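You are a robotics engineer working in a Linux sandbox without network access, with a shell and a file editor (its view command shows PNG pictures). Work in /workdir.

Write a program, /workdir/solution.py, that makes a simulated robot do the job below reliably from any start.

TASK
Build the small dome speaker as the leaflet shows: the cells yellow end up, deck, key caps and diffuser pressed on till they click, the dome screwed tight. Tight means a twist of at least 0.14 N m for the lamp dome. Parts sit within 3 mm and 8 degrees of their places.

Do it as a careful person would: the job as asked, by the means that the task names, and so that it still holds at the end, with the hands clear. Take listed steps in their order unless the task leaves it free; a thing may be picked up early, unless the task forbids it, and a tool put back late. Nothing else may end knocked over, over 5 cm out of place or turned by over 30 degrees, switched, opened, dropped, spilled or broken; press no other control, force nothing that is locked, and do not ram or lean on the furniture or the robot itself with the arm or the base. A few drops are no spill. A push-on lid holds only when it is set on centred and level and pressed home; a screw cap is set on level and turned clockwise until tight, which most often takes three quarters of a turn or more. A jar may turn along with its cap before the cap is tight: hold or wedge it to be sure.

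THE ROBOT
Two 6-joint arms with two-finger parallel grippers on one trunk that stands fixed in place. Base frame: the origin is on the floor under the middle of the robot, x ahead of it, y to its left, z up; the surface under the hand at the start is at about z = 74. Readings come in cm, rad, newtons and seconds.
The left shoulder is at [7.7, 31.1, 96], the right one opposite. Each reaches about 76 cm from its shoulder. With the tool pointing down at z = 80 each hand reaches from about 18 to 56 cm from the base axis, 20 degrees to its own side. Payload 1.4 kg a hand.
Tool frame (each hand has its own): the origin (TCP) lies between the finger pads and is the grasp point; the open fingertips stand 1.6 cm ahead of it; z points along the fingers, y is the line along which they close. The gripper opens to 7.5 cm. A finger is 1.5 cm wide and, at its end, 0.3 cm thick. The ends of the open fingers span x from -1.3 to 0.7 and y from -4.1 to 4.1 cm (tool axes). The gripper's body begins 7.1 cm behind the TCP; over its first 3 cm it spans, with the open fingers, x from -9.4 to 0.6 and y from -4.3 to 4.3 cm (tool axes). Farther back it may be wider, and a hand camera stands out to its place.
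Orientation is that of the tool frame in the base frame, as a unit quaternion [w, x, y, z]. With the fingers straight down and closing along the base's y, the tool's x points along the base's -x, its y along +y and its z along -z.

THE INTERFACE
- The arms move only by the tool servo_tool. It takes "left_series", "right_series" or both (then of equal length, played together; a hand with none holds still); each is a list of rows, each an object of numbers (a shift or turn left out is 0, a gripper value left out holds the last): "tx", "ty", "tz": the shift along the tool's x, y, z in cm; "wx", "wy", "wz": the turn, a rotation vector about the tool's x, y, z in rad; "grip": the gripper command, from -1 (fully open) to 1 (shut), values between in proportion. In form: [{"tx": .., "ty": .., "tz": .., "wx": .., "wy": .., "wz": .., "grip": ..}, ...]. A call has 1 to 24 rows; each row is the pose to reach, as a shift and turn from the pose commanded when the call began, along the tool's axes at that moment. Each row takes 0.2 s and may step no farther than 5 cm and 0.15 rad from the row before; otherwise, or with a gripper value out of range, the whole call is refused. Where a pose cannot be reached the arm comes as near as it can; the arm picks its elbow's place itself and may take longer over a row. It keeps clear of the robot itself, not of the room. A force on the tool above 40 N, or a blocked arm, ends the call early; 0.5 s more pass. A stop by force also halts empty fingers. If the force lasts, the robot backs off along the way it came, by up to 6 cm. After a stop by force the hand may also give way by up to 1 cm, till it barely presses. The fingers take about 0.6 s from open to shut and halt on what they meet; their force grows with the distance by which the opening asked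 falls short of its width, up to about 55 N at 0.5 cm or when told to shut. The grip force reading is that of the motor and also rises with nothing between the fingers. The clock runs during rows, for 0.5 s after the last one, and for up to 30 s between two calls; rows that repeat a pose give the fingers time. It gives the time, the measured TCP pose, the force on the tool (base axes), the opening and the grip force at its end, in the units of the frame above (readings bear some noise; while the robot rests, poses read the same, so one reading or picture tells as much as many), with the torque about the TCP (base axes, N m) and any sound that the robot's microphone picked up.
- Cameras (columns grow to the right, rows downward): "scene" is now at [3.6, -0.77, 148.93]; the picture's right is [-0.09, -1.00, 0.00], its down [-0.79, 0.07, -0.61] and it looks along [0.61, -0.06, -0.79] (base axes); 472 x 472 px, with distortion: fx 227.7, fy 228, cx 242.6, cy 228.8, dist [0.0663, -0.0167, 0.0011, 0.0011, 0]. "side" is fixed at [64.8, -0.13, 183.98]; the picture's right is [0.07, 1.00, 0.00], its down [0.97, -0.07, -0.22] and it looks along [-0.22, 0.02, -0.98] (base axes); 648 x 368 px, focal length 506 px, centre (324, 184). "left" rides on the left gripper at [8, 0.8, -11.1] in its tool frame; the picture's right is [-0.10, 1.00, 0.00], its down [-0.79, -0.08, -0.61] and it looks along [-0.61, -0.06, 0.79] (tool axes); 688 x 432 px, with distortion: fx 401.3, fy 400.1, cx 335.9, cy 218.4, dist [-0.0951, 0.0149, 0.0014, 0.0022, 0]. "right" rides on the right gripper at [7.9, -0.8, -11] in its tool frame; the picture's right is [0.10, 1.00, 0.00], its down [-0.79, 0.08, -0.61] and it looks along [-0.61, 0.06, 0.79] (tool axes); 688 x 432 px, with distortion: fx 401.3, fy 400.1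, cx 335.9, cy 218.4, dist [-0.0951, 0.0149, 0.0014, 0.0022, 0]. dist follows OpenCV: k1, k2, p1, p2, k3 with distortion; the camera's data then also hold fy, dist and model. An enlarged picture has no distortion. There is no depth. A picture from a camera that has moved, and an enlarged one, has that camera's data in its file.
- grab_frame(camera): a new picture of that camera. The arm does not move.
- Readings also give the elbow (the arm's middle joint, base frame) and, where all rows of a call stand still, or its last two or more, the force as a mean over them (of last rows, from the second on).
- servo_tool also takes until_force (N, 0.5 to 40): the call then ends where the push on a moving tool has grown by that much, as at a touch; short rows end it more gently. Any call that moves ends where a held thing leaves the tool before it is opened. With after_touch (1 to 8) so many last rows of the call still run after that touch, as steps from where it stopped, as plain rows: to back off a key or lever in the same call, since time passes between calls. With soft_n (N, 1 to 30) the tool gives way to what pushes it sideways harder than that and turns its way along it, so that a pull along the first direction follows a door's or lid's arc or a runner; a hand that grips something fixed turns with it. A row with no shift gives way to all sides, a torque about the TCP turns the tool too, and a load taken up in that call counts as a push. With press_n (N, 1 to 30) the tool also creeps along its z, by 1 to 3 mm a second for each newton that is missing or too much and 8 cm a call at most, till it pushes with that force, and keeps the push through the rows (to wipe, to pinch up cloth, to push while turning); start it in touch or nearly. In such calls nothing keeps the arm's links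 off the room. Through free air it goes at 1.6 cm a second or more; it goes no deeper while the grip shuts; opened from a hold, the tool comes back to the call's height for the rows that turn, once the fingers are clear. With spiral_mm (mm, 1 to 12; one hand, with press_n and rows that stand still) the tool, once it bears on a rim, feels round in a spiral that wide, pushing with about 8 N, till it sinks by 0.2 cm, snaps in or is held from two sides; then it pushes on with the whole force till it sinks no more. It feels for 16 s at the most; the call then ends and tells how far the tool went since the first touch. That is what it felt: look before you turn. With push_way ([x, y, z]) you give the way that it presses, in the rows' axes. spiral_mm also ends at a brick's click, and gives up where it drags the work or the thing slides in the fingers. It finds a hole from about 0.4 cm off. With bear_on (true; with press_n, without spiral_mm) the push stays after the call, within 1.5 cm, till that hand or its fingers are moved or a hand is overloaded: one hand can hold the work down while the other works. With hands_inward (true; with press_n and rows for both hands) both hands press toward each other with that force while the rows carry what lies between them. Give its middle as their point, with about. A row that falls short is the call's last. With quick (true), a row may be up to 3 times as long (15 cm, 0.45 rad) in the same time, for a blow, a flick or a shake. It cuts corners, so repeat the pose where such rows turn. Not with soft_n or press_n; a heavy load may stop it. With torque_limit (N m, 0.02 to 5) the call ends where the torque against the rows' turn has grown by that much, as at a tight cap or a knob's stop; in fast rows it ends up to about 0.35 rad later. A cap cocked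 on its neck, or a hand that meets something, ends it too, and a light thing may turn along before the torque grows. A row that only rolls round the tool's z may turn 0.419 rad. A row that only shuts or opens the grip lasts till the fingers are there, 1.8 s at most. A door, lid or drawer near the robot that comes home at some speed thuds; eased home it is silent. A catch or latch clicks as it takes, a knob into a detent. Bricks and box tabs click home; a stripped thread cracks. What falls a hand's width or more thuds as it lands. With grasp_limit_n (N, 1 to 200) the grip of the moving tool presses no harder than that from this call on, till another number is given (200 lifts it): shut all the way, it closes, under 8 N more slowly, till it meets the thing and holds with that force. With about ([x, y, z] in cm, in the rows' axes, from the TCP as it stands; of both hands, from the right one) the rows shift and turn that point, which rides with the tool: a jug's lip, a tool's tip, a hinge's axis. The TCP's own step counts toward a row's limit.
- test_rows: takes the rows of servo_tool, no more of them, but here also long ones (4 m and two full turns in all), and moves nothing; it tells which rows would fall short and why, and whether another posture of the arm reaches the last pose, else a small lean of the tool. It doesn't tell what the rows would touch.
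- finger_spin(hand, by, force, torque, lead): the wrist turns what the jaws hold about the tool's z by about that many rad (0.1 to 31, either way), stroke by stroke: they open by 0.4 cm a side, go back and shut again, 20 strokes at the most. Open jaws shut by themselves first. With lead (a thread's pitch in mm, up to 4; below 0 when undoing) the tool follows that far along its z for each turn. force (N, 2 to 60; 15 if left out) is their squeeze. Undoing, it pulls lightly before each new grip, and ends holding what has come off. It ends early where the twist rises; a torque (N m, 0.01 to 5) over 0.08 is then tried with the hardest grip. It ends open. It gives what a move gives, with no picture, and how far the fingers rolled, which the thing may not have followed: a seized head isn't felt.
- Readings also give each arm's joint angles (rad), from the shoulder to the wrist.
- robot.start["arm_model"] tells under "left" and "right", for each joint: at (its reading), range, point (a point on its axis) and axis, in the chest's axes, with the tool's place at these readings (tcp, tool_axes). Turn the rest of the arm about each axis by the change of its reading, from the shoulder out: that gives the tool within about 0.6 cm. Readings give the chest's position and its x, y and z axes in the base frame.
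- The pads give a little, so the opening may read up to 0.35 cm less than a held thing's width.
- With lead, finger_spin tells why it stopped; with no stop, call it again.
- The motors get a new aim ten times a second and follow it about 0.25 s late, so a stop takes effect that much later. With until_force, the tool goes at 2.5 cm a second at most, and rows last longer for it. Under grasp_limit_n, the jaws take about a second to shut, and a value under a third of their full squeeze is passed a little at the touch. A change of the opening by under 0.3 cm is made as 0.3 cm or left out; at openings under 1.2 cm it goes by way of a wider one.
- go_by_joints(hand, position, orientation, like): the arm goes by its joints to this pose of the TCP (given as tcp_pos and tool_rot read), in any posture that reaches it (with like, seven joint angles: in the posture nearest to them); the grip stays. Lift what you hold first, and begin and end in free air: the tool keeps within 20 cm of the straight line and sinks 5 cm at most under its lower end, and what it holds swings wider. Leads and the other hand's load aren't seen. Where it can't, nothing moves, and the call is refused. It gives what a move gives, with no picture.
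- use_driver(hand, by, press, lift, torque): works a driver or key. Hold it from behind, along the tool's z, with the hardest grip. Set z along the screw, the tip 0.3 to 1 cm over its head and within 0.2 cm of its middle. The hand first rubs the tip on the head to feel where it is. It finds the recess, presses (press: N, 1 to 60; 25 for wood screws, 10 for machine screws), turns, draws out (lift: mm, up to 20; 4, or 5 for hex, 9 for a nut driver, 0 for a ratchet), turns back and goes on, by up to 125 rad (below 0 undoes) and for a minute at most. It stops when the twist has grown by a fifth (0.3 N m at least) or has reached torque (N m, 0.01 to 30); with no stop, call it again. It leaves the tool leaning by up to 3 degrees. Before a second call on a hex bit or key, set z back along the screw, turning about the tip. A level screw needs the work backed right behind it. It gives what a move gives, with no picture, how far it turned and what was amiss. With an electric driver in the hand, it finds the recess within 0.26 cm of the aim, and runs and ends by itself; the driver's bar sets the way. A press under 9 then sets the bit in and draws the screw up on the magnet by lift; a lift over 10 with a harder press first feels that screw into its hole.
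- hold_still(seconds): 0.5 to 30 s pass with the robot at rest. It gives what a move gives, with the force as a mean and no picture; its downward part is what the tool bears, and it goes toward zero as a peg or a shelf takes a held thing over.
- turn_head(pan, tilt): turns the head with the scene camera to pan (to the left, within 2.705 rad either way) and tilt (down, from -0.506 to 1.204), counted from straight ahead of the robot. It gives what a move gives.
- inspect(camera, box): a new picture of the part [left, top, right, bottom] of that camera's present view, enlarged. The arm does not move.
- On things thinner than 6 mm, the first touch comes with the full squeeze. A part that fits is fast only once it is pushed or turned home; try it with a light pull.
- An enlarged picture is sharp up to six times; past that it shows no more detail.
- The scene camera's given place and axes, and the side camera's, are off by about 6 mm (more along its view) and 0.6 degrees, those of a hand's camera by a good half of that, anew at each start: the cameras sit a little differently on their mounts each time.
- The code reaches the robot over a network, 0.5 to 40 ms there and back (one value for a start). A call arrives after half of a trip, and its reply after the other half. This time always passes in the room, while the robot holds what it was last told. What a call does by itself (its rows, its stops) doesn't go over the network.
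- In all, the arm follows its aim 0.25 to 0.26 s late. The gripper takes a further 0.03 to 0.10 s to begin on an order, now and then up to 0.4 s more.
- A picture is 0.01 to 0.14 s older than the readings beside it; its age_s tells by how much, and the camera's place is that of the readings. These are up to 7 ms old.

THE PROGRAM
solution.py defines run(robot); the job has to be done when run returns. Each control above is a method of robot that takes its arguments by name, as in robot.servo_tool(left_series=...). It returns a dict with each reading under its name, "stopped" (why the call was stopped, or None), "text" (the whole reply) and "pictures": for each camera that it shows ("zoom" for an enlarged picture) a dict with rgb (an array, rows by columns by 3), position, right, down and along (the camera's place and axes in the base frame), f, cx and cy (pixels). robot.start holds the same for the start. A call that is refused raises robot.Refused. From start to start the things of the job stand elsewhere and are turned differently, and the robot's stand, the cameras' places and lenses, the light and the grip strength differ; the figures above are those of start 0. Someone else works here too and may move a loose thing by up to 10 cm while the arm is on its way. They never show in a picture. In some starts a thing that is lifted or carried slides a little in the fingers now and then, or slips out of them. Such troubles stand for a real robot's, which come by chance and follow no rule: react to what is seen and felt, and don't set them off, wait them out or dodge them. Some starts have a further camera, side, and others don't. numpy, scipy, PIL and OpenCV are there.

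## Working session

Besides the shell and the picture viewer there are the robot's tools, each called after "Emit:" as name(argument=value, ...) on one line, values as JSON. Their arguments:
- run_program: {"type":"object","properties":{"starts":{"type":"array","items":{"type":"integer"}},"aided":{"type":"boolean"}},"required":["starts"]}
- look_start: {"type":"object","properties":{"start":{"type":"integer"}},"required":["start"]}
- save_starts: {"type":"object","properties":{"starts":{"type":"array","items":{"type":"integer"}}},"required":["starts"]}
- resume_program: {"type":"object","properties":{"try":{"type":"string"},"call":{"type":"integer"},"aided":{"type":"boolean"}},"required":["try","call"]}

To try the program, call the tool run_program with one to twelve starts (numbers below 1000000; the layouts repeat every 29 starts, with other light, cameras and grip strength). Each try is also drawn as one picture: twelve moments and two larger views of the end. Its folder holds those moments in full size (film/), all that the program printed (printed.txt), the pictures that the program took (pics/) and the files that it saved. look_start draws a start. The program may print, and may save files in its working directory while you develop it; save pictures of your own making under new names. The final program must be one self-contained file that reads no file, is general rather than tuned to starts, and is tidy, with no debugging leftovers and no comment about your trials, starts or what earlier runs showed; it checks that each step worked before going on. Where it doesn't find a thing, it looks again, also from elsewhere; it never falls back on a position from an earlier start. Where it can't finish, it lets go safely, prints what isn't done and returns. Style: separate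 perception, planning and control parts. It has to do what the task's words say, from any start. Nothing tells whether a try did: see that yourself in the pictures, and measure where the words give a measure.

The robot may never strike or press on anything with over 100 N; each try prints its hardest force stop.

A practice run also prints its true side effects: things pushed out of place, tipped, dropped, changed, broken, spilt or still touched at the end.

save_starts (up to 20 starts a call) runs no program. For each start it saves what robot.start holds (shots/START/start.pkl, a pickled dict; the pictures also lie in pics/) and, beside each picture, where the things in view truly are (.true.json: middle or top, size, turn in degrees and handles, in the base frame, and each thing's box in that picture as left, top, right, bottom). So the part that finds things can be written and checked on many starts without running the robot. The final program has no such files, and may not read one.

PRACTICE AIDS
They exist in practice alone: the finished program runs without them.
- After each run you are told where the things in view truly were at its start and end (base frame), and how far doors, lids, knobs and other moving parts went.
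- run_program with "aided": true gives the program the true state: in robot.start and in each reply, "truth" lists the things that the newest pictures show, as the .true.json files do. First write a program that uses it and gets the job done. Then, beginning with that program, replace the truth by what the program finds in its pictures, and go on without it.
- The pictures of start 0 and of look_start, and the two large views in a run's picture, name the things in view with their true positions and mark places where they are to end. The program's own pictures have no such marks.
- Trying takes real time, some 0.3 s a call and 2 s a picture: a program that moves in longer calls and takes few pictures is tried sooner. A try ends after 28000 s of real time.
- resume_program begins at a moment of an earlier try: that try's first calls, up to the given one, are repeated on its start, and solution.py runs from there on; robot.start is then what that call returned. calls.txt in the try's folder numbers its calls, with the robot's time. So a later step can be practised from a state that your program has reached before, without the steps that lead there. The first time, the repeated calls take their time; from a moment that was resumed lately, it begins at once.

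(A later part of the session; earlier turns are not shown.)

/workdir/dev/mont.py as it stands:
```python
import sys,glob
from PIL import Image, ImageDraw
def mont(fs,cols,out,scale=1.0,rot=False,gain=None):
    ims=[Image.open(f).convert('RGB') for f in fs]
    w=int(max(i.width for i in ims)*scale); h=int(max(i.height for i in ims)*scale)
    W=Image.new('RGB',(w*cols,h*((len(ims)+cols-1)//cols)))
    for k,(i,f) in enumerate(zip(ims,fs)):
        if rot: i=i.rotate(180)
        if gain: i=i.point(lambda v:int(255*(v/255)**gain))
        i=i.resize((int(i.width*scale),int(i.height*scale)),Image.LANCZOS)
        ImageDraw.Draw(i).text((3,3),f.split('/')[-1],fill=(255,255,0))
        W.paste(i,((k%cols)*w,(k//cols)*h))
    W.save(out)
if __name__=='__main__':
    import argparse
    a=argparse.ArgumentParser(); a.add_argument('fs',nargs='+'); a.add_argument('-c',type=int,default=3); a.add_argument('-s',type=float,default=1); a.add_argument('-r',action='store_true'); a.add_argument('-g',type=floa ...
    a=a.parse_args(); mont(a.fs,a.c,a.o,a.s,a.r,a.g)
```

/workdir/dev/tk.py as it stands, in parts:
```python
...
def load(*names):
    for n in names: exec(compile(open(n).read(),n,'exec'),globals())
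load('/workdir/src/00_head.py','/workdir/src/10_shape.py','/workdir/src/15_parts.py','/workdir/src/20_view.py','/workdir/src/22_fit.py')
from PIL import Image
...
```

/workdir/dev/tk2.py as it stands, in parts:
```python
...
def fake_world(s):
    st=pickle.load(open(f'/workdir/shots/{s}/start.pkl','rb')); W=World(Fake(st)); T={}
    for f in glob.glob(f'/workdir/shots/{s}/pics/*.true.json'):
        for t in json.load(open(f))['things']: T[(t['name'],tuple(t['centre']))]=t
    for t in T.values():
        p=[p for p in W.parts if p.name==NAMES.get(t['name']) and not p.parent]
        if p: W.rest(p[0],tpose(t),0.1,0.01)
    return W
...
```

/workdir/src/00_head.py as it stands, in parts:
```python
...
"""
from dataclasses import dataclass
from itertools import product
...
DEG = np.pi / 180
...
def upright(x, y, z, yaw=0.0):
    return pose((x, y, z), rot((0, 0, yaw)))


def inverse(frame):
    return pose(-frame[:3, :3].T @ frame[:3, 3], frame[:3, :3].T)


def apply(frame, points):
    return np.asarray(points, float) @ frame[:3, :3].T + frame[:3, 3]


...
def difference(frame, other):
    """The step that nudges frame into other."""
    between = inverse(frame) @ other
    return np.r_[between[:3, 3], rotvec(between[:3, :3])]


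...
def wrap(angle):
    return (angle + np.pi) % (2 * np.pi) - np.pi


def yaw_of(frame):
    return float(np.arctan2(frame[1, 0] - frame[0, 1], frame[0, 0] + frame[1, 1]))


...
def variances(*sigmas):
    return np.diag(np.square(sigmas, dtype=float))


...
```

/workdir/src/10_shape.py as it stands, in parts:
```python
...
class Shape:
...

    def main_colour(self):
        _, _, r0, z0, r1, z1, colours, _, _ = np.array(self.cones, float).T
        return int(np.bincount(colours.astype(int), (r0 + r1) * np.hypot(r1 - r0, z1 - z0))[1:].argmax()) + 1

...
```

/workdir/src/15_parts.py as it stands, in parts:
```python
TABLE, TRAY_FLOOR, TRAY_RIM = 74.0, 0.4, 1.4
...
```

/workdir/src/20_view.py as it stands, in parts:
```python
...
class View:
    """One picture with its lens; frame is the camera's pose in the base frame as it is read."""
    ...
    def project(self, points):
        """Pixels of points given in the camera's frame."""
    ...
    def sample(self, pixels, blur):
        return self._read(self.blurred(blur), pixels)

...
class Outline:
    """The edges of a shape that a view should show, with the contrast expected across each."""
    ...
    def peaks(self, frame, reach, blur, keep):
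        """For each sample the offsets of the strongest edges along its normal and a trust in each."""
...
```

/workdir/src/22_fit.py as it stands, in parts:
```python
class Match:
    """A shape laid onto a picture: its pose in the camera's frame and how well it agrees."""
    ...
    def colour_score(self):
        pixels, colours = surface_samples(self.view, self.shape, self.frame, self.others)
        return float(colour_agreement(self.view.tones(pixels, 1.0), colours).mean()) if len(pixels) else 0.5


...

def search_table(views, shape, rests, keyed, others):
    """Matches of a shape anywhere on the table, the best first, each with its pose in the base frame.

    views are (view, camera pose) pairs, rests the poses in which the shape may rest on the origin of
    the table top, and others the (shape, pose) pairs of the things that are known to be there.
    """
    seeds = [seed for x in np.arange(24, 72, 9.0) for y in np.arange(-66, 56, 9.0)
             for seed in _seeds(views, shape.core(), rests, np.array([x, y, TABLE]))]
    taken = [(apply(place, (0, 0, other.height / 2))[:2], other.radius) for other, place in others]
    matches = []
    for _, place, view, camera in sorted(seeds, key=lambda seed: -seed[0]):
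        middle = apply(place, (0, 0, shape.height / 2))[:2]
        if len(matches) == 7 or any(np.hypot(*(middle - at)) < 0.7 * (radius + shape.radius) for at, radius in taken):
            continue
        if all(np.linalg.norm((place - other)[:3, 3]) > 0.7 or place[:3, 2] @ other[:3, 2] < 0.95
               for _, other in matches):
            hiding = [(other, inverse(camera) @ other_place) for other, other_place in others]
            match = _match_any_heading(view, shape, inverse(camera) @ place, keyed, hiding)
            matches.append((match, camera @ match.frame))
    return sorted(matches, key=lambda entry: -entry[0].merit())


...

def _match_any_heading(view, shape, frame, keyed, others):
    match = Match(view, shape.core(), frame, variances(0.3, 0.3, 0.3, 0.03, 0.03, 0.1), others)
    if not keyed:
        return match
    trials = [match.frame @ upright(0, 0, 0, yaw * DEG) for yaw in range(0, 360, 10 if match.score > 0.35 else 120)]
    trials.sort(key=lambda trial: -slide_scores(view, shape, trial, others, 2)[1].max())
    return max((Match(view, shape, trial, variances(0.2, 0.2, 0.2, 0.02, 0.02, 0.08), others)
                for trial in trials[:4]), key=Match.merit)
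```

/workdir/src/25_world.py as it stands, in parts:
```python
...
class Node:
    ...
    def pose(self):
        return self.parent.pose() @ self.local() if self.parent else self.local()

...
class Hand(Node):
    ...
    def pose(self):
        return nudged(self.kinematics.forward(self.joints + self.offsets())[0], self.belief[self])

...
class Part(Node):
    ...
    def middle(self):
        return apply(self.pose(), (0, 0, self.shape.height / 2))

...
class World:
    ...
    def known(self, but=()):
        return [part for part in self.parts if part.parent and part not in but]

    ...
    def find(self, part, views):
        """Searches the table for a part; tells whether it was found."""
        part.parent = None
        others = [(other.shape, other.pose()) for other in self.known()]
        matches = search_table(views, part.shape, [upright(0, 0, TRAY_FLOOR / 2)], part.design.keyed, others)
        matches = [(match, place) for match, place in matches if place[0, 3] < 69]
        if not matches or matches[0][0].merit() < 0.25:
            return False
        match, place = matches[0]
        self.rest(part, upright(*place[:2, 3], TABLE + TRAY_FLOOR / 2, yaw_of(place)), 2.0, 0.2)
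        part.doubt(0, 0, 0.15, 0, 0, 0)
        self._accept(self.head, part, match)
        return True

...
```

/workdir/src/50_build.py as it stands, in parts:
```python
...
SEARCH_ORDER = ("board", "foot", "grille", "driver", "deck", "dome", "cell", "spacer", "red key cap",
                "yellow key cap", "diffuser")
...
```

View /workdir/runs/011_start0/film.png

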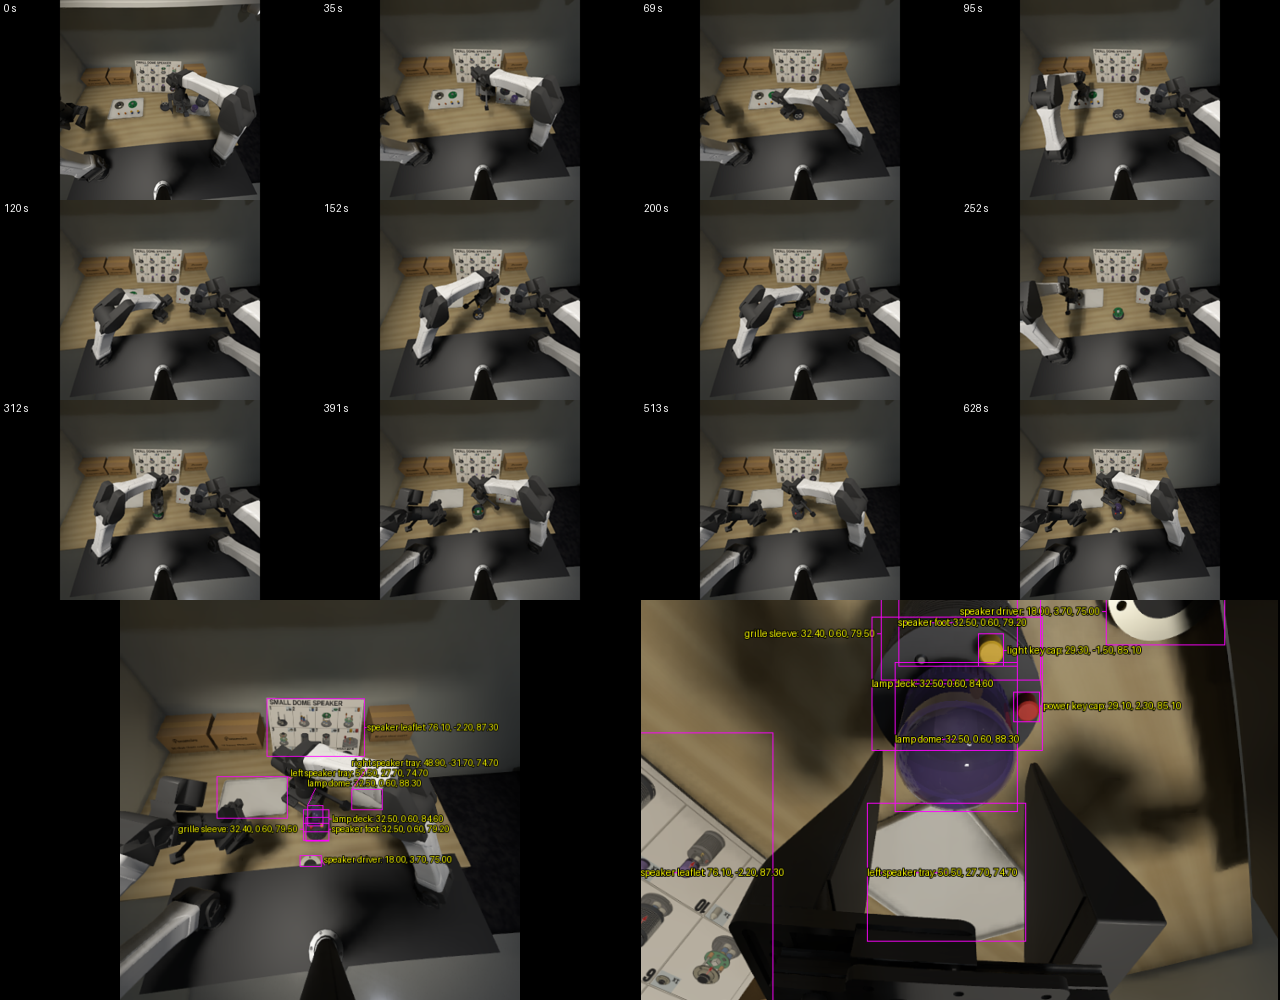

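```bash
cd /workdir; grep  "heard\|stopped" runs/011_start0/printed.txt | cut -c1-330; awk '($1>=425 && $1<=441) || ($1>=479 && $1<=497) || ($1>=583&&$1<=596)' runs/011_start0/steps.txt; grep "driver" runs/011_start0/printed.txt | head -12 | cut -c1-200
```

```text
[433 429s 749r] TEXT servo_tool heard: snap
[438 435s 770r] TEXT servo_tool stops so far: 1 | stopped in row 3 (right hand): the arm was blocked; the commanded pose is now the measured one
[486 478s 856r] TEXT servo_tool heard: snap | stops so far: 1
[494 487s 893r] TEXT servo_tool stops so far: 2, the hardest at 40 N | stopped in row 3 (right hand): the force on the tool passed its limit at 40 N (the readings are from after the stop); the commanded pose is now the measured one
[536 525s 966r] TEXT servo_tool heard: snap | stops so far: 2, the hardest at 40 N
[588 574s 1067r] TEXT servo_tool heard: snap | stops so far: 2, the hardest at 40 N
[593 580s 1089r] TEXT servo_tool stops so far: 3, the hardest at 40 N | stopped in row 3 (right hand): the arm was blocked; the commanded pose is now the measured one
425 r 1 read [31.93  1.56 87.  ] lag [-0.04  0.13  0.32] [ 0.18 -0.01  0.02] F [-0.3 -0.6  0.2] T [-0.03 -0.01 -0.01] gap 4.8
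426 r 1 read [31.96  1.52 86.71] lag [-0.03  0.11  0.49] [ 0.36 -0.31  0.1 ] F [0.4 1.3 0.3] T [-0.04  0.05 -0.02] gap 4.8
427 r 1 read [31.92  1.53 86.53] lag [-0.08  0.12  0.64] [ 0.39 -0.4   0.01] F [-0.7 -0.5  2.4] T [-0.08  0.04 -0.01] gap 4.8
428 r 1 read [31.98  1.51 86.51] lag [-0.03  0.09  0.89] [ 0.29 -0.42  0.14] F [-1.1 -0.3  2.5] T [-0.06  0.08 -0.02] gap 4.8
429 r 1 read [31.99  1.5  86.47] lag [-0.03  0.08  1.1 ] [ 0.28 -0.49  0.15] F [0.  1.3 4.8] T [-0.11  0.18 -0.05] gap 4.8
430 r 1 read [32.02  1.48 86.46] lag [-0.    0.06  1.34] [ 0.02 -0.51  0.18] F [-1.  -0.9  4.6] T [-0.11  0.12 -0.04] gap 4.8
431 r 3 read [31.98  1.49 86.34] lag [0.3  0.65 2.93] [-0.86 -2.34  0.21] F [ 1.3  2.2 13.8] T [-0.25  0.13 -0.02] gap 4.8
432 r 3 read [31.98  1.44 86.22] lag [0.54 1.   3.93] [-1.51 -3.51  0.23] F [-0.3 -0.4 15.8] T [-0.17  0.07  0.  ] gap 4.8
433 r 3 read [31.99  1.43 86.06] lag [0.81 1.41 4.86] [-2.14 -4.76  0.15] F [-0.1  0.3 18.9] T [-0.38  0.16  0.01] gap 4.8
434 r 3 read [31.99  1.42 85.97] lag [1.1  1.85 5.85] [-2.65 -6.01  0.19] F [ 0.   0.4 22.4] T [-0.39  0.1   0.01] gap 4.8
435 r 3 read [31.86  1.31 85.79] lag [1.28 2.2  6.73] [-3.14 -6.77  0.21] F [-0.4 -0.7 25.9] T [-0.35  0.07  0.02] gap 4.8
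436 r 3 read [31.78  1.23 85.37] lag [1.41 2.48 7.34] [-3.48 -7.12  0.12] F [-1.3 -0.5 30. ] T [-0.19 -0.02  0.02] gap 4.8
437 r 3 read [31.79  1.24 85.27] lag [1.6  2.81 8.26] [-3.91 -7.86  0.12] F [-0.5 -0.8 34.5] T [-0.19  0.04  0.02] gap 4.8
438 r 3 read [31.91  1.5  86.31] lag [0. 0. 0.] [0. 0. 0.] F [1.  0.9 3. ] T [-0.12 -0.03  0.03] gap 4.8
439 r 1 read [31.94  1.52 86.32] lag [0.03 0.02 0.01] [ 0.03 -0.11 -0.  ] F [-0.8  0.   5.2] T [-0.15 -0.05  0.  ] gap 4.8
440 r 1 read [31.9   1.56 86.33] lag [-0.04  0.04  0.01] [ 0.07  0.14 -0.15] F [-3.2 -3.2  3.4] T [-0.13 -0.11  0.03] gap 4.8
441 r 1 read [31.94  1.54 86.4 ] lag [-0.    0.02  0.08] [0. 0. 0.] F [0.  0.  0.5] T [-0.05  0.04  0.03] gap 5.6
479 r 1 read [28.44  3.57 86.74] lag [-0.05  0.06  0.13] [ 0.01 -0.07 -0.37] F [-0.3 -0.7  0.4] T [0.   0.01 0.03] gap 1.11
480 r 1 read [28.46  3.59 86.61] lag [-0.04  0.07  0.3 ] [-0.02 -0.14 -0.44] F [1.2 0.  2. ] T [-0.02  0.06  0.02] gap 1.11
481 r 1 read [28.47  3.61 86.6 ] lag [-0.03  0.08  0.54] [ 0.02 -0.03 -0.52] F [0.2 0.3 2.2] T [-0.04  0.08  0.  ] gap 1.11
482 r 1 read [28.49  3.62 86.57] lag [-0.01  0.09  0.76] [ 0.14 -0.04 -0.59] F [0.  0.3 4.4] T [-0.03  0.07  0.06] gap 1.11
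483 r 1 read [28.52  3.62 86.54] lag [0.02 0.1  0.98] [ 0.2  -0.02 -0.42] F [-2.5 -2.7  4.7] T [-0.02  0.07  0.03] gap 1.11
484 r 1 read [28.51  3.64 86.53] lag [0.02 0.12 1.22] [ 0.3   0.11 -0.32] F [-0.4  0.6  6.5] T [-0.06  0.06  0.03] gap 1.11
485 r 1 read [28.52  3.63 86.5 ] lag [0.04 0.12 1.45] [ 0.51  0.23 -0.3 ] F [-0.2  0.9  8.9] T [-0.07  0.09  0.02] gap 1.11
486 r 1 read [28.51  3.62 86.4 ] lag [0.05 0.11 1.6 ] [ 0.63  0.3  -0.27] F [ 0.   1.2 10.1] T [-0.04  0.05  0.05] gap 1.11
487 r 3 read [28.51  3.55 86.3 ] lag [0.78 0.73 3.23] [ 3.54  0.22 -0.28] F [-1.9 -0.7 14.2] T [-0.07  0.14 -0.05] gap 1.11
488 r 3 read [28.47  3.57 86.22] lag [1.25 1.26 4.26] [ 5.43  0.24 -0.74] F [-0.6 -0.8 18.1] T [-0.1   0.11 -0.02] gap 1.11
489 r 3 read [28.32  3.63 86.14] lag [1.63 1.86 5.26] [ 7.32  0.28 -0.97] F [-0.3  0.4 23.8] T [-0.21  0.13 -0.01] gap 1.11
490 r 3 read [28.29  3.51 85.95] lag [2.14 2.29 6.12] [ 8.89  0.46 -1.18] F [-1.2 -2.2 27.1] T [-0.1   0.1  -0.04] gap 1.11
491 r 3 read [28.16  3.37 85.48] lag [2.52 2.64 6.65] [ 9.74  0.69 -1.32] F [-1.9 -1.6 28.6] T [-0.05  0.05  0.06] gap 1.11
492 r 3 read [28.21  3.38 85.41] lag [2.96 3.   7.54] [10.99  0.86 -1.29] F [-1.4  0.5 33.7] T [-0.16  0.09 -0.01] gap 1.11
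493 r 3 read [28.17  3.37 85.34] lag [3.47 3.57 8.44] [12.73  0.95 -1.64] F [-0.5 -0.2 37.2] T [-0.11  0.1  -0.04] gap 1.11
494 r 3 read [28.52  3.55 86.43] lag [0. 0. 0.] [0. 0. 0.] F [0.3 0.4 3.8] T [-0.05  0.01 -0.04] gap 1.11
495 r 1 read [28.53  3.58 86.44] lag [0.01 0.03 0.01] [ 0.06 -0.15  0.  ] F [0.7 1.1 4.8] T [-0.07  0.03  0.  ] gap 1.11
496 r 1 read [28.53  3.58 86.44] lag [ 0. -0.  0.] [-0. -0. -0.] F [0.2 0.1 4.3] T [-0.07  0.05 -0.03] gap 1.11
497 r 1 read [28.71  3.77 86.46] lag [0.18 0.19 0.02] [ 0.57 -0.12 -0.03] F [1.  1.  5.1] T [-0.11  0.04 -0.01] gap 1.9
583 r 1 read [31.91  1.57 87.7 ] lag [0.13 0.07 0.34] [ 0.26 -0.44 -0.49] F [0.9 1.9 2.6] T [ 0.01 -0.02 -0.02] gap 2.09
584 r 1 read [31.93  1.54 87.69] lag [0.15 0.05 0.58] [ 0.31 -0.55 -0.42] F [-0.4 -0.8  3.4] T [0.   0.03 0.03] gap 2.09
585 r 1 read [31.94  1.54 87.68] lag [0.15 0.07 0.83] [ 0.36 -0.65 -0.43] F [ 0.4 -0.3  3.4] T [-0.04 -0.01  0.03] gap 2.09
586 r 3 read [31.91  1.55 87.53] lag [0.39 0.48 2.38] [-0.3  -2.56 -0.43] F [ 0.6  0.7 10.7] T [-0.02 -0.01  0.04] gap 2.09
587 r 3 read [31.91  1.52 87.45] lag [0.58 0.76 3.43] [-0.5  -3.8  -0.31] F [-0.6 -0.7 13. ] T [-0.03  0.    0.  ] gap 2.09
588 r 3 read [31.96  1.46 87.28] lag [0.86 1.02 4.37] [-0.7  -4.91 -0.27] F [-0.9 -1.2 18.5] T [ 0.09 -0.02  0.  ] gap 2.09
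589 r 3 read [31.89  1.52 87.21] lag [1.01 1.41 5.4 ] [-0.89 -5.96 -0.41] F [-1.5 -2.2 21.6] T [ 0.11 -0.04 -0.05] gap 2.09
590 r 3 read [31.88  1.5  87.12] lag [1.25 1.72 6.39] [-1.17 -7.03 -0.26] F [-1.6 -2.  25.8] T [ 0.08 -0.03 -0.02] gap 2.09
591 r 3 read [31.73  1.34 86.7 ] lag [1.34 1.94 7.04] [-1.5  -7.46 -0.36] F [-1.   0.1 29.3] T [ 0.03  0.01 -0.03] gap 2.09
592 r 3 read [31.71  1.33 86.49] lag [1.42 2.13 7.87] [-1.73 -7.78 -0.34] F [-1.3 -0.8 31.6] T [ 0.16 -0.04 -0.01] gap 2.09
593 r 3 read [31.9   1.49 87.51] lag [0. 0. 0.] [0. 0. 0.] F [-0.4  0.8  3.3] T [ 0.12 -0.04 -0.01] gap 2.09
594 r 1 read [31.94  1.52 87.52] lag [0.04 0.03 0.01] [-0.06 -0.15  0.  ] F [0.  0.1 4.1] T [ 0.09 -0.06 -0.04] gap 2.09
595 r 1 read [31.92  1.53 87.51] lag [-0.02  0.01 -0.01] [-0.  0.  0.] F [-0.5 -0.6  3.5] T [ 0.06 -0.03  0.01] gap 2.09
596 r 1 read [31.94  1.55 87.59] lag [-0.    0.03  0.07] [ 0.15 -0.06 -0.01] F [ 0.8 -0.5  0.2] T [-0.02  0.04  0.01] gap 2.88
[10 7s 24r] find driver True [55.14 34.04 75.17] -141
[279 292s 446r]   sight p69 l driver OK sc 0.54 n 277 col 0.65 sur 7 d [-0.25  0.15 -0.34] [-0.27 -0.54  2.13] err [-0.4  -0.74 -0.8 ] yaw -19.0 lean 0.2/0
[281 297s 452r]   sight p70 l driver OK sc 0.46 n 273 col 0.72 sur 6 d [-0.1  -0.05  0.03] [-0.45 -0.52  0.15] err [-0.34 -0.71 -0.83] yaw -18.9 lean 0.3/0
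[287 301s 457r]   sight p71 l driver OK sc 0.46 n 273 col 0.73 sur 2 d [-0.02 -0.03  0.06] [-0.31 -0.44  0.28] err [-0.33 -0.7  -0.82] yaw -18.8 lean 0.4/0
[293 305s 464r]   sight p72 l driver OK sc 0.55 n 248 col 0.75 sur 1 d [-0.01 -0.09  0.05] [-0.38 -0.17  1.35] err [-0.37 -0.67 -0.79] yaw -17.9 lean 1.7/1
[297 310s 474r]   sight p73 l driver OK sc 0.59 n 200 col 0.86 sur 0 d [-0.   -0.03  0.04] [-0.1  -0.    0.44] err [-0.75 -0.36 -0.31] yaw -17.8 lean 1.1/0
[297 310s 475r]   sight p74 r driver OK sc 0.74 n 117 col 0.88 sur 0 d [-0.07  0.02 -0.03] [ 0.08 -0.03  0.5 ] err [-0.76 -0.35 -0.3 ] yaw -17.8 lean 1.1/0
[303 314s 485r]   sight p75 l driver OK sc 0.59 n 201 col 0.84 sur 0 d [-0.   -0.01  0.02] [-0.06  0.01  0.39] err [-0.76 -0.38 -0.25] yaw -18.0 lean 1.2/0
[303 314s 485r]   sight p76 r driver OK sc 0.73 n 127 col 0.86 sur 1 d [-0.04  0.03 -0.06] [0.01 0.03 0.47] err [-0.75 -0.39 -0.28] yaw -17.9 lean 1.2/0
[311 320s 504r]   sight p77 l driver OK sc 0.60 n 201 col 0.83 sur 0 d [-0.   -0.01  0.02] [0.06 0.02 0.37] err [-0.81 -0.39 -0.21] yaw -17.2 lean 1.1/0
[311 320s 505r]   sight p78 r driver OK sc 0.73 n 127 col 0.85 sur 1 d [-0.03  0.04 -0.03] [ 0.07 -0.02 -0.09] err [-0.8  -0.39 -0.21] yaw -17.2 lean 1.1/0
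[313 320s 508r]   sight p79 l driver OK sc 0.60 n 201 col 0.83 sur 0 d [-0.01 -0.01  0.02] [0.03 0.03 0.54] err [-0.8  -0.4  -0.21] yaw -17.1 lean 1.1/0
```

```bash
cd /workdir; grep "sight\|fingers" runs/011_start0/printed.txt | awk '{k=($4=="sight")?$6" "$7:$4" "$6 $7; ok=($0~/ OK /); n[k]++; g[k]+=ok} END{for(k in n) print k,g[k],"/",n[k]}' | sort | tr '\n' ';'; echo; grep " NO " runs/011_start0/printed.txt | cut -c1-150; grep "sight\|fingers" runs/011_start0/printed.txt | awk '{for(i=1;i<NF;i++) if($i=="sur" && $(i+1)>20) print}' | cut -c1-190
```

```text
fingers ll 1 / 1;fingers lr 17 / 18;fingers rl 21 / 24;fingers rr 1 / 1;l board 22 / 25;l cell 12 / 14;l deck 15 / 15;l diffuser 3 / 3;l dome 3 / 3;l driver 12 / 19;l foot 30 / 30;l grille 18 / 18;l red 3 / 3;l spacer 14 / 14;l yellow 1 / 3;r board 18 / 21;r cell 6 / 6;r deck 19 / 19;r diffuser 7 / 7;r dome 7 / 7;r driver 8 / 15;r foot 34 / 35;r grille 19 / 22;r red 4 / 7;r spacer 2 / 6;r yellow 7 / 7;
[77 113s 154r]   sight p23 l cell NO sc 0.68 n 36 col 0.22 sur -1 d [ 0.01 -0.01 -0.07] [ 0.77  0.76 -0.07] err [-0.84 -0.4  -0.37]  lean 1.1/0
[84 117s 163r]   sight p25 l cell NO sc 0.59 n 33 col 0.20 sur -1 d [ 0.07  0.01 -0.1 ] [ 1.01 -0.43 -0.11] err [-0.84 -0.36 -0.13]  lean 0.7/1
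[187 208s 294r]   fingers p48 r l NO sc 0.00 n 0 sur -1 d [0. 0. 0.] [0. 0. 0.]
[207 227s 320r]   sight p54 r spacer NO sc 0.00 n 0 col 0.58 sur -1 d [0. 0. 0.] [0. 0. 0.] err [-0.74 -0.34 -0.25]  lean 1.2/0
[215 233s 329r]   sight p56 r spacer NO sc 0.00 n 0 col 0.58 sur -1 d [0. 0. 0.] [0. 0. 0.] err [-0.72 -0.39 -0.25]  lean 0.8/1
[231 247s 360r]   fingers p58 r l NO sc 0.00 n 0 sur -1 d [0. 0. 0.] [0. 0. 0.]
[253 268s 388r]   sight p64 r spacer NO sc 0.89 n 12 col 0.63 sur -1 d [-0.05 -0.01  0.04] [-0.04  0.25  0.02] err [-0.73 -0.37 -0.28]  lean 0.9/0
[259 272s 395r]   sight p66 r spacer NO sc 0.00 n 0 col 0.74 sur -1 d [-0.07 -0.    0.06] [0.05 0.3  0.03] err [-0.82 -0.4  -0.24]  lean 1.2/0
[349 346s 586r]   sight p89 l driver NO sc 0.37 n 171 col 0.03 sur -1 d [ 0.02 -0.   -1.81] [-0.44 -0.15 -0.01] err [13.7  -3.55  6.99] yaw 92.1 lean 
[349 346s 586r]   sight p90 r driver NO sc 0.37 n 141 col 0.05 sur -1 d [-0.05  0.04 -1.85] [-0.32 -0.71  0.  ] err [13.68 -3.56  6.99] yaw 92.2 lean 
[349 346s 586r]   fingers p90 r l NO sc 0.00 n 0 sur -1 d [0. 0. 0.] [0. 0. 0.]
[372 376s 633r]   sight p95 r board NO sc 0.00 n 0 col 0.50 sur -1 d [0. 0. 0.] [0. 0. 0.] err [-0.82 -0.42 -0.17] yaw -1.1 lean 1.0/0
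[372 376s 633r]   sight p95 r driver NO sc 0.15 n 27 col 0.09 sur -1 d [ 0.09  0.02 -1.25] [-0.07 -0.07 -0.01] err [13.67 -3.57  6.97] yaw 92.2 lean 1
[372 376s 633r]   sight p96 l board NO sc 0.00 n 0 col 0.50 sur -1 d [0. 0. 0.] [0. 0. 0.] err [-0.81 -0.41 -0.17] yaw -1.2 lean 1.1/0
[372 376s 633r]   sight p96 l driver NO sc 0.00 n 0 col 0.50 sur -1 d [0. 0. 0.] [0. 0. 0.] err [13.68 -3.55  6.96] yaw 92.1 lean 1.1/180
[378 380s 641r]   sight p97 r board NO sc 0.00 n 0 col 0.50 sur -1 d [0. 0. 0.] [0. 0. 0.] err [-0.81 -0.46 -0.12] yaw -1.3 lean 1.1/0
[378 380s 641r]   sight p97 r driver NO sc 0.14 n 39 col 0.07 sur -1 d [ 0.05 -0.05 -1.75] [-0.78 -1.02  0.  ] err [13.68 -3.6   7.01] yaw 92.1 lean 1
[378 380s 641r]   sight p98 l board NO sc 0.00 n 0 col 0.50 sur -1 d [0. 0. 0.] [0. 0. 0.] err [-0.81 -0.46 -0.12] yaw -1.3 lean 1.1/0
[378 380s 641r]   sight p98 l driver NO sc 0.12 n 22 col 0.64 sur -1 d [ 0.01 -0.09 -0.42] [-0.19  0.78 -0.  ] err [13.68 -3.6   7.01] yaw 92.1 lean 1
[393 391s 670r]   sight p99 r foot NO sc 0.62 n 70 col 0.08 sur -1 d [ 0.01  0.04 -0.01] [ 0.05 -0.06  0.01] err [-0.87 -0.44 -0.16] yaw -1.1 lean 1.1
[393 391s 670r]   sight p99 r board NO sc 0.00 n 0 col 0.50 sur -1 d [0. 0. 0.] [0. 0. 0.] err [-0.81 -0.47 -0.12] yaw -1.3 lean 1.1/0
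[393 391s 671r]   sight p99 r driver NO sc 0.20 n 90 col 0.06 sur -1 d [ 0.23 -0.2  -1.42] [-0.68 -1.69  0.02] err [13.69 -3.61  7.01] yaw 92.0 lean 1
[393 391s 671r]   sight p100 l board NO sc 0.00 n 0 col 0.50 sur -1 d [0. 0. 0.] [0. 0. 0.] err [-0.81 -0.45 -0.13] yaw -1.4 lean 1.1/0
[393 391s 671r]   sight p100 l driver NO sc 0.08 n 83 col 0.65 sur -1 d [-0.04  0.16  0.68] [-0.65  0.32  0.01] err [13.68 -3.59  7.  ] yaw 91.9 lean 
[393 391s 671r]   fingers p100 l r NO sc 0.00 n 0 sur -1 d [0. 0. 0.] [0. 0. 0.]
[414 413s 703r]   sight p105 r driver NO sc 0.28 n 22 col 0.06 sur -1 d [ 0.01 -0.05  0.13] [-0.28  0.29 -2.12] err [13.67 -3.62  7.  ] yaw 91.9 lean 
[414 413s 703r]   sight p106 l driver NO sc 0.13 n 60 col 0.26 sur -1 d [0.02 0.01 0.94] [-0.39  0.14 -0.  ] err [13.67 -3.62  7.  ] yaw 91.9 lean 1.1
[421 418s 711r]   sight p107 r driver NO sc 0.00 n 0 col 0.22 sur -1 d [0. 0. 0.] [0. 0. 0.] err [13.67 -3.63  7.02] yaw 91.9 lean 1.1/180
[421 418s 712r]   sight p108 l driver NO sc 0.25 n 27 col 0.27 sur -1 d [-0.02  0.02  0.  ] [-0.11 -0.56  0.  ] err [13.67 -3.63  7.02] yaw 91.9 lean 
[444 439s 783r]   sight p109 r driver NO sc 0.00 n 0 col 0.50 sur -1 d [0. 0. 0.] [0. 0. 0.] err [13.6  -3.72  7.02] yaw 92.0 lean 1.1/180
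[444 439s 784r]   sight p110 l driver NO sc 0.00 n 0 col 0.50 sur -1 d [0. 0. 0.] [0. 0. 0.] err [13.65 -3.69  7.02] yaw 92.0 lean 1.1/180
[469 465s 820r]   sight p115 r grille NO sc 0.00 n 0 col 0.50 sur -1 d [0. 0. 0.] [0. 0. 0.] err [-0.87 -0.53 -0.22]  lean 1.1/0
[469 465s 820r]   sight p115 r red key cap NO sc 0.76 n 29 col 0.23 sur -1 d [-0.05 -0.01  0.07] [ 0.1   0.96 -0.02] err [-0.7  -0.39 -0.23]  lean 1.4
[476 469s 829r]   sight p117 r grille NO sc 0.00 n 0 col 0.50 sur -1 d [0. 0. 0.] [0. 0. 0.] err [-0.88 -0.55 -0.21]  lean 1.1/0
[476 469s 829r]   sight p117 r red key cap NO sc 0.75 n 28 col 0.19 sur -1 d [0.01 0.   0.03] [-0.37  0.24  0.02] err [-0.73 -0.46 -0.23]  lean 1.3/1
[500 491s 907r]   sight p119 r grille NO sc 0.00 n 0 col 0.50 sur -1 d [0. 0. 0.] [0. 0. 0.] err [-0.81 -0.64 -0.19]  lean 1.1/0
[500 491s 907r]   sight p119 r red key cap NO sc 0.78 n 51 col 0.22 sur -1 d [-0.09 -0.04  0.05] [-0.3   0.15  0.05] err [-0.73 -0.54 -0.06]  lean 1.1
[521 513s 937r]   sight p126 l yellow key cap NO sc 0.85 n 12 col 0.33 sur -1 d [-0.04 -0.02  0.08] [-0.17  0.65 -0.03] err [-0.71 -0.43 -0.18]  lean 
[526 516s 944r]   sight p128 l yellow key cap NO sc 0.84 n 15 col 0.22 sur -1 d [-0.05 -0.02  0.07] [ 0.04  0.64 -0.06] err [-0.77 -0.48 -0.23]  lean 
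[60 94s 129r]   sight p20 l cell OK sc 0.52 n 159 col 0.70 sur 30 d [-0.45 -0.07  0.18] [0.08 0.7  0.1 ] err [-0.44 -0.75 -0.47]  lean 0.2/0
[624 610s 1135r]   sight p146 l dome OK sc 0.50 n 78 col 0.65 sur 22 d [ 0.26  0.2  -0.18] [-0.1   2.93  0.11] err [-0.7  -0.48 -0.09]  lean 2.8/2
```

```bash
cd /workdir; cat runs/011_start1/pics/004_zoom.json | head -c 700; ls runs/011_start1/pics | head -40 | tr '\n' ' '; cat >> dev/tk2.py <<'EOF'
from PIL import Image
def load_pic(path):
    d=json.load(open(path[:-4]+'.json')); d['rgb']=np.array(Image.open(path).convert('RGB')); return d
EOF
python3 dev/mont.py runs/011_start1/pics/00[5-9]_zoom.png runs/011_start0/ov_0279*.jpg -c 3 -s 0.9 -g 0.7
```

```text
000_left.json 000_left.png 000_right.json 000_right.png 000_scene.json 000_scene.png 000_side.json 000_side.png 001_zoom.json 001_zoom.png 003_zoom.json 003_zoom.png 007_scene.json 007_scene.png 008_zoom.json 008_zoom.png 009_zoom.json 009_zoom.png 010_zoom.json 010_zoom.png 011_zoom.json 011_zoom.png 014_zoom.json 014_zoom.png 016_zoom.json 016_zoom.png 019_zoom.json 019_zoom.png 022_zoom.json 022_zoom.png cat: runs/011_start1/pics/004_zoom.json: No such file or directory
```

View /tmp/a.png

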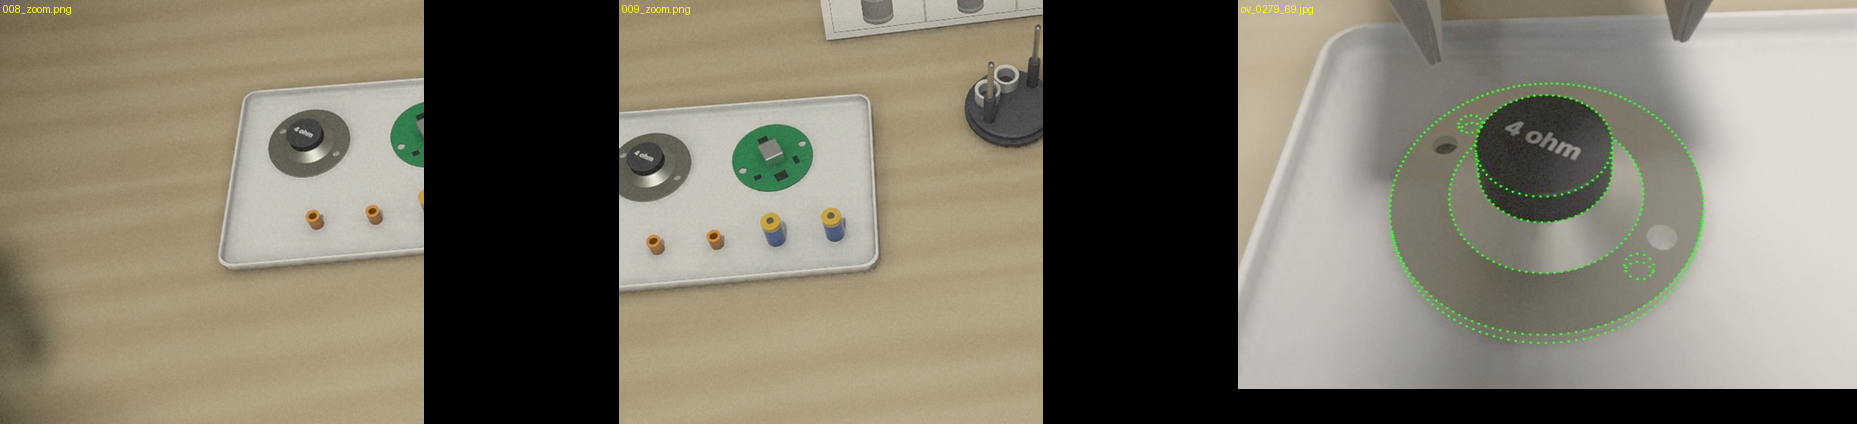

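```bash
cd /workdir; python3 - <<'EOF'
p='/workdir/src/10_shape.py'; s=open(p).read()
s=s.replace('''    def main_colour(self):''','''    def details(self):
        """The same bodies with only those edges that show the heading."""
        details = copy(self)
        details.rings = [ring for ring in self.rings if ring[0] or ring[1]]
        details.cones = [cone if cone[0] or cone[1] else (*cone[:-1], 0.0) for cone in self.cones]
        return details

    def main_colour(self):''')
open(p,'w').write(s)
p='/workdir/src/00_head.py'; s=open(p).read()
s=s.replace("from dataclasses","from copy import copy\nfrom dataclasses")
open(p,'w').write(s)
p='/workdir/src/22_fit.py'; s=open(p).read()
i=s.index('def _match_any_heading')
s=s[:i]+'''def match_any_heading(view, shape, frame, spread, others):
    """Matches a shape whose turn about its own axis is unknown."""
    core = Match(view, shape.core(), frame, spread, others)
    if not shape.lines and not shape.holes and not any(ring[0] for ring in shape.rings):
        return core
    trials = []
    for sector in range(0, 360, 24) if core.score > 0.25 else (0,):
        outline = Outline(view, shape.details(), core.frame @ upright(0, 0, 0, sector * DEG), others, spacing=5.0)
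        for yaw in range(sector - 12, sector + 12, 3) if outline.count else ():
            trust = outline.peaks(core.frame @ upright(0, 0, 0, yaw * DEG), 1, 1.5, 1)[1][:, 0]
            trials.append((trust @ outline.weights / (outline.weights.sum() + 5), yaw * DEG))
    yaws = []
    for _, yaw in sorted(trials, reverse=True):
        if len(yaws) < 3 and all(abs(wrap(yaw - other)) > 15 * DEG for other in yaws):
            yaws.append(yaw)
    near = variances(0.15, 0.15, 0.15, 0.02, 0.02, 0.04)
    return max((Match(view, shape, core.frame @ upright(0, 0, 0, yaw), near, others) for yaw in yaws),
               key=Match.merit, default=core)
'''
s=s.replace("match = _match_any_heading(view, shape, inverse(camera) @ place, keyed, hiding)","spread = variances(0.3, 0.3, 0.3, 0.03, 0.03, 0.1)\n            match = match_any_heading(view, shape, inverse(camera) @ place, spread, hiding)")
s=s.replace("def search_table(views, shape, rests, keyed, others):","def search_table(views, shape, rests, others):")
open(p,'w').write(s)
p='/workdir/src/25_world.py'; s=open(p).read()
s=s.replace("[upright(0, 0, TRAY_FLOOR / 2)], part.design.keyed, others)","[upright(0, 0, TRAY_FLOOR / 2)], others)")
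open(p,'w').write(s)
EOF
cat > dev/find3.py <<'EOF'
from tk2 import *
import re
def tiles(run):
    fs=sorted(glob.glob(run+'/pics/*_scene.png'))[1]; n=int(os.path.basename(fs)[:3])
    return View(load_pic(fs)),[View(load_pic(run+'/pics/%03d_zoom.png'%(n+k))) for k in range(1,5)]
if __name__=='__main__':
  for run in sys.argv[2:]:
    s=int(run.split('start')[1]); W=fake_world(s); full,vs=tiles(run)
    for part in W.parts:
        if part.name not in sys.argv[1].split(','): continue
        t0=time.time(); others=[(o.shape,o.pose()) for o in W.known(but=[part]) if SEARCH_ORDER.index(o.name)<SEARCH_ORDER.index(part.name)]
        ms=search_table([(v,v.frame) for v in vs],part.shape,[upright(0,0,.2)],others)
        print(run,part.name,part.middle()[:2],round(yaw_of(part.pose())/DEG),'%.1fs'%(time.time()-t0),' | '.join('%s %.0f %.2f/%.2f'%(P[:2,3].round(0),yaw_of(P)/DEG,m.score,m.colour_score()) for m,P in ms))
EOF
cd dev; export OMP_NUM_THREADS=1; python3 find3.py deck,driver,foot,board ../runs/011_start?; cd ..;  python3 dev/mont.py runs/011_start1/pics/01[01]_zoom.png -c 2 -s 1.3 -g 0.7
```

```text
../runs/011_start0 foot [49.  -6.7] 94 2.6s [50. -7.] 94 0.56/0.85 | [50. -7.] 95 0.54/0.89 | [49. -7.] 95 0.52/0.89 | [ 54. -27.] -57 0.33/0.80 | [ 56. -45.] 147 0.16/0.76 | [ 53. -25.] -3 0.13/0.69 | [54. 33.] -99 0.18/0.48
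../runs/011_start0 board [54.  23.2] -65 0.5s [55. 22.] -66 0.80/0.77 | [55. 21.] 10 0.15/0.59 | [56. 20.] 10 0.11/0.44 | [55. 27.] -8 0.09/0.33 | [58. 15.] -0 0.13/0.13 | [46. 19.] 2 0.10/0.13 | [46. 25.] -3 0.10/0.11
../runs/011_start0 driver [54.  35.2] -120 1.8s [55. 34.] 59 0.72/0.93 | [ 54. -27.] -103 0.34/0.57 | [ 55. -27.] 113 0.28/0.62 | [ 54. -26.] 4 0.28/0.59 | [ 54. -26.] -174 0.28/0.58 | [ 71. -18.] -13 0.24/0.61 | [ 58. -45.] 0 0.00/0.50
../runs/011_start0 deck [ 53.7 -26.1] -67 2.3s [ 54. -27.] -68 0.68/0.92 | [ 54. -27.] -68 0.68/0.92 | [ 71. -17.] -74 0.26/0.61 | [ 70. -19.] -113 0.29/0.53 | [ 55. -24.] 9 0.21/0.72 | [ 38. -59.] -9 0.13/0.41 | [ 57. -45.] -0 0.00/0.64
../runs/011_start1 foot [ 57.6 -11. ] 130 2.5s [ 58. -11.] 129 0.64/0.83 | [ 58. -11.] 129 0.63/0.83 | [ 56. -34.] -103 0.30/0.79 | [ 56. -34.] -103 0.30/0.79 | [ 57. -48.] -141 0.19/0.78 | [ 64. -55.] 30 0.15/0.80 | [ 64. -54.] 27 0.15/0.80
../runs/011_start1 board [54.  13.2] -65 0.4s [55. 13.] -65 0.83/0.78 | [55. 12.] 5 0.15/0.54 | [57. 18.] -9 0.06/0.25 | [48. 10.] -2 0.11/0.07 | [58.  6.] 9 0.09/0.09 | [46. 10.] 3 0.08/0.09
../runs/011_start1 driver [54.  25.2] -120 1.8s [55. 25.] -120 0.72/0.94 | [ 58. -34.] -42 0.32/0.63 | [ 56. -34.] 176 0.28/0.63 | [ 57. -35.] -178 0.28/0.63 | [ 57. -35.] -178 0.28/0.61 | [ 52. -69.] 10 0.20/0.52 | [ 41. -63.] -6 0.13/0.58
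../runs/011_start1 deck [ 55.3 -33.3] -50 1.9s [ 56. -34.] -49 0.67/0.91 | [ 56. -34.] -49 0.66/0.90 | [ 65. -54.] 102 0.33/0.91 | [ 52. -70.] 0 0.23/0.58 | [ 56. -69.] -0 0.09/0.65 | [ 48. -41.] 12 0.14/0.34 | [ 50. -44.] -1 0.13/0.37
../runs/011_start2 foot [ 48.2 -15.2] -96 2.4s [ 48. -15.] -95 0.66/0.85 | [ 55. -38.] -53 0.33/0.80 | [ 56. -38.] -136 0.31/0.82 | [ 53. -52.] -146 0.22/0.84 | [ 53. -52.] 4 0.19/0.81 | [ 59. -58.] 15 0.15/0.82 | [53. 20.] -86 0.18/0.48
../runs/011_start2 board [54.   8.2] -65 0.8s [55.  9.] -65 0.83/0.75 | [54.  9.] -65 0.83/0.75 | [54.  9.] -65 0.83/0.75 | [54. 21.] 60 0.55/0.12 | [54. 21.] 60 0.55/0.12 | [57.  3.] -12 0.10/0.20 | [46.  6.] 9 0.09/0.15
../runs/011_start2 driver [54.  20.2] -120 1.9s [54. 21.] -120 0.74/0.93 | [54. 21.] 60 0.74/0.93 | [ 74. -31.] 9 0.35/0.65 | [ 56. -38.] -3 0.30/0.60 | [ 57. -38.] 126 0.30/0.57 | [ 56. -37.] -159 0.29/0.59 | [ 40. -61.] 6 0.11/0.56
../runs/011_start2 deck [ 55.5 -38.5] -64 1.7s [ 56. -38.] -63 0.69/0.95 | [ 56. -38.] -64 0.67/0.93 | [ 60. -58.] -0 0.59/0.98 | [ 76. -29.] -161 0.33/0.52 | [ 55. -73.] -0 0.19/0.72 | [ 62. -59.] -3 0.08/0.25 | [ 59. -60.] -0 0.01/0.04
```

View /tmp/a.png

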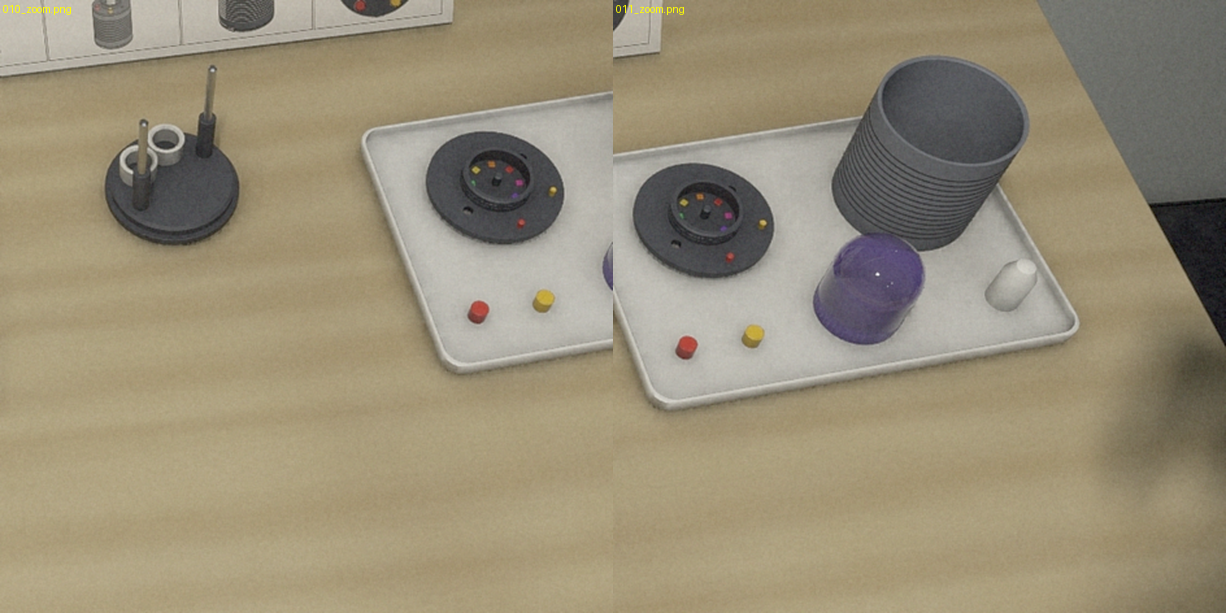

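```bash
cd /workdir/dev; cat > label.py <<'EOF'
from tk2 import *
fs=sorted(glob.glob('../runs/011_start0/pics/*_zoom.png'))
allp=sorted(glob.glob('../runs/011_start0/pics/*.png'))[4:]
W=fake_world(0); d=[p for p in W.parts if p.name=='driver'][0]; ims=[]
for k in (69,70,71):
    v=View(load_pic(allp[k-1])); fr=inverse(v.frame)@d.pose(); t0=time.time()
    m=match_any_heading(v,d.shape,fr,variances(1,1,1,.06,.06,.1),()); f=m.frame
    dy=difference(fr,f)[5]
    if abs(dy)>1.5: f=f@upright(0,0,0,np.pi)
    print(m.score,difference(fr,f),time.time()-t0)
    g=np.linspace(-1.7,1.7,341); P=np.stack([*np.meshgrid(g,-g),np.full((341,341),1.95)],-1)
    ims.append(v.sample(v.project(apply(f,P)),0.5))
    b=ims[-1].mean(-1); m_=b>np.percentile(b[60:280,60:280],50)*1.6; m_&=np.hypot(P[...,0],P[...,1])<1.5
    print('x',P[m_][:,0].min(),P[m_][:,0].max(),'y',P[m_][:,1].min(),P[m_][:,1].max(), P[m_].mean(0))
im=np.hstack(ims); Image.fromarray((255*(im/im.max())**.7).astype(np.uint8)).save('/tmp/a.png')
EOF
python3 label.py
```

```text
0.5623595601235775 [-0.03  0.73 -0.55  0.01  0.   -1.1 ] 0.4791262149810791
x -0.83 1.4600000000000002 y -1.03 1.49 [0.26 0.63 1.95]
0.4634429295943327 [ 0.47  0.14 -0.59 -0.    0.    0.03] 0.4617271423339844
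x -1.49 1.0200000000000002 y -1.4600000000000002 1.0299999999999998 [-0.69 -0.24  1.95]
0.43069858251912213 [ 0.45  0.12 -0.59 -0.    0.01  0.9 ] 0.4744246006011963
x -1.49 0.7500000000000002 y -0.8600000000000001 1.49 [-0.62  0.41  1.95]
```

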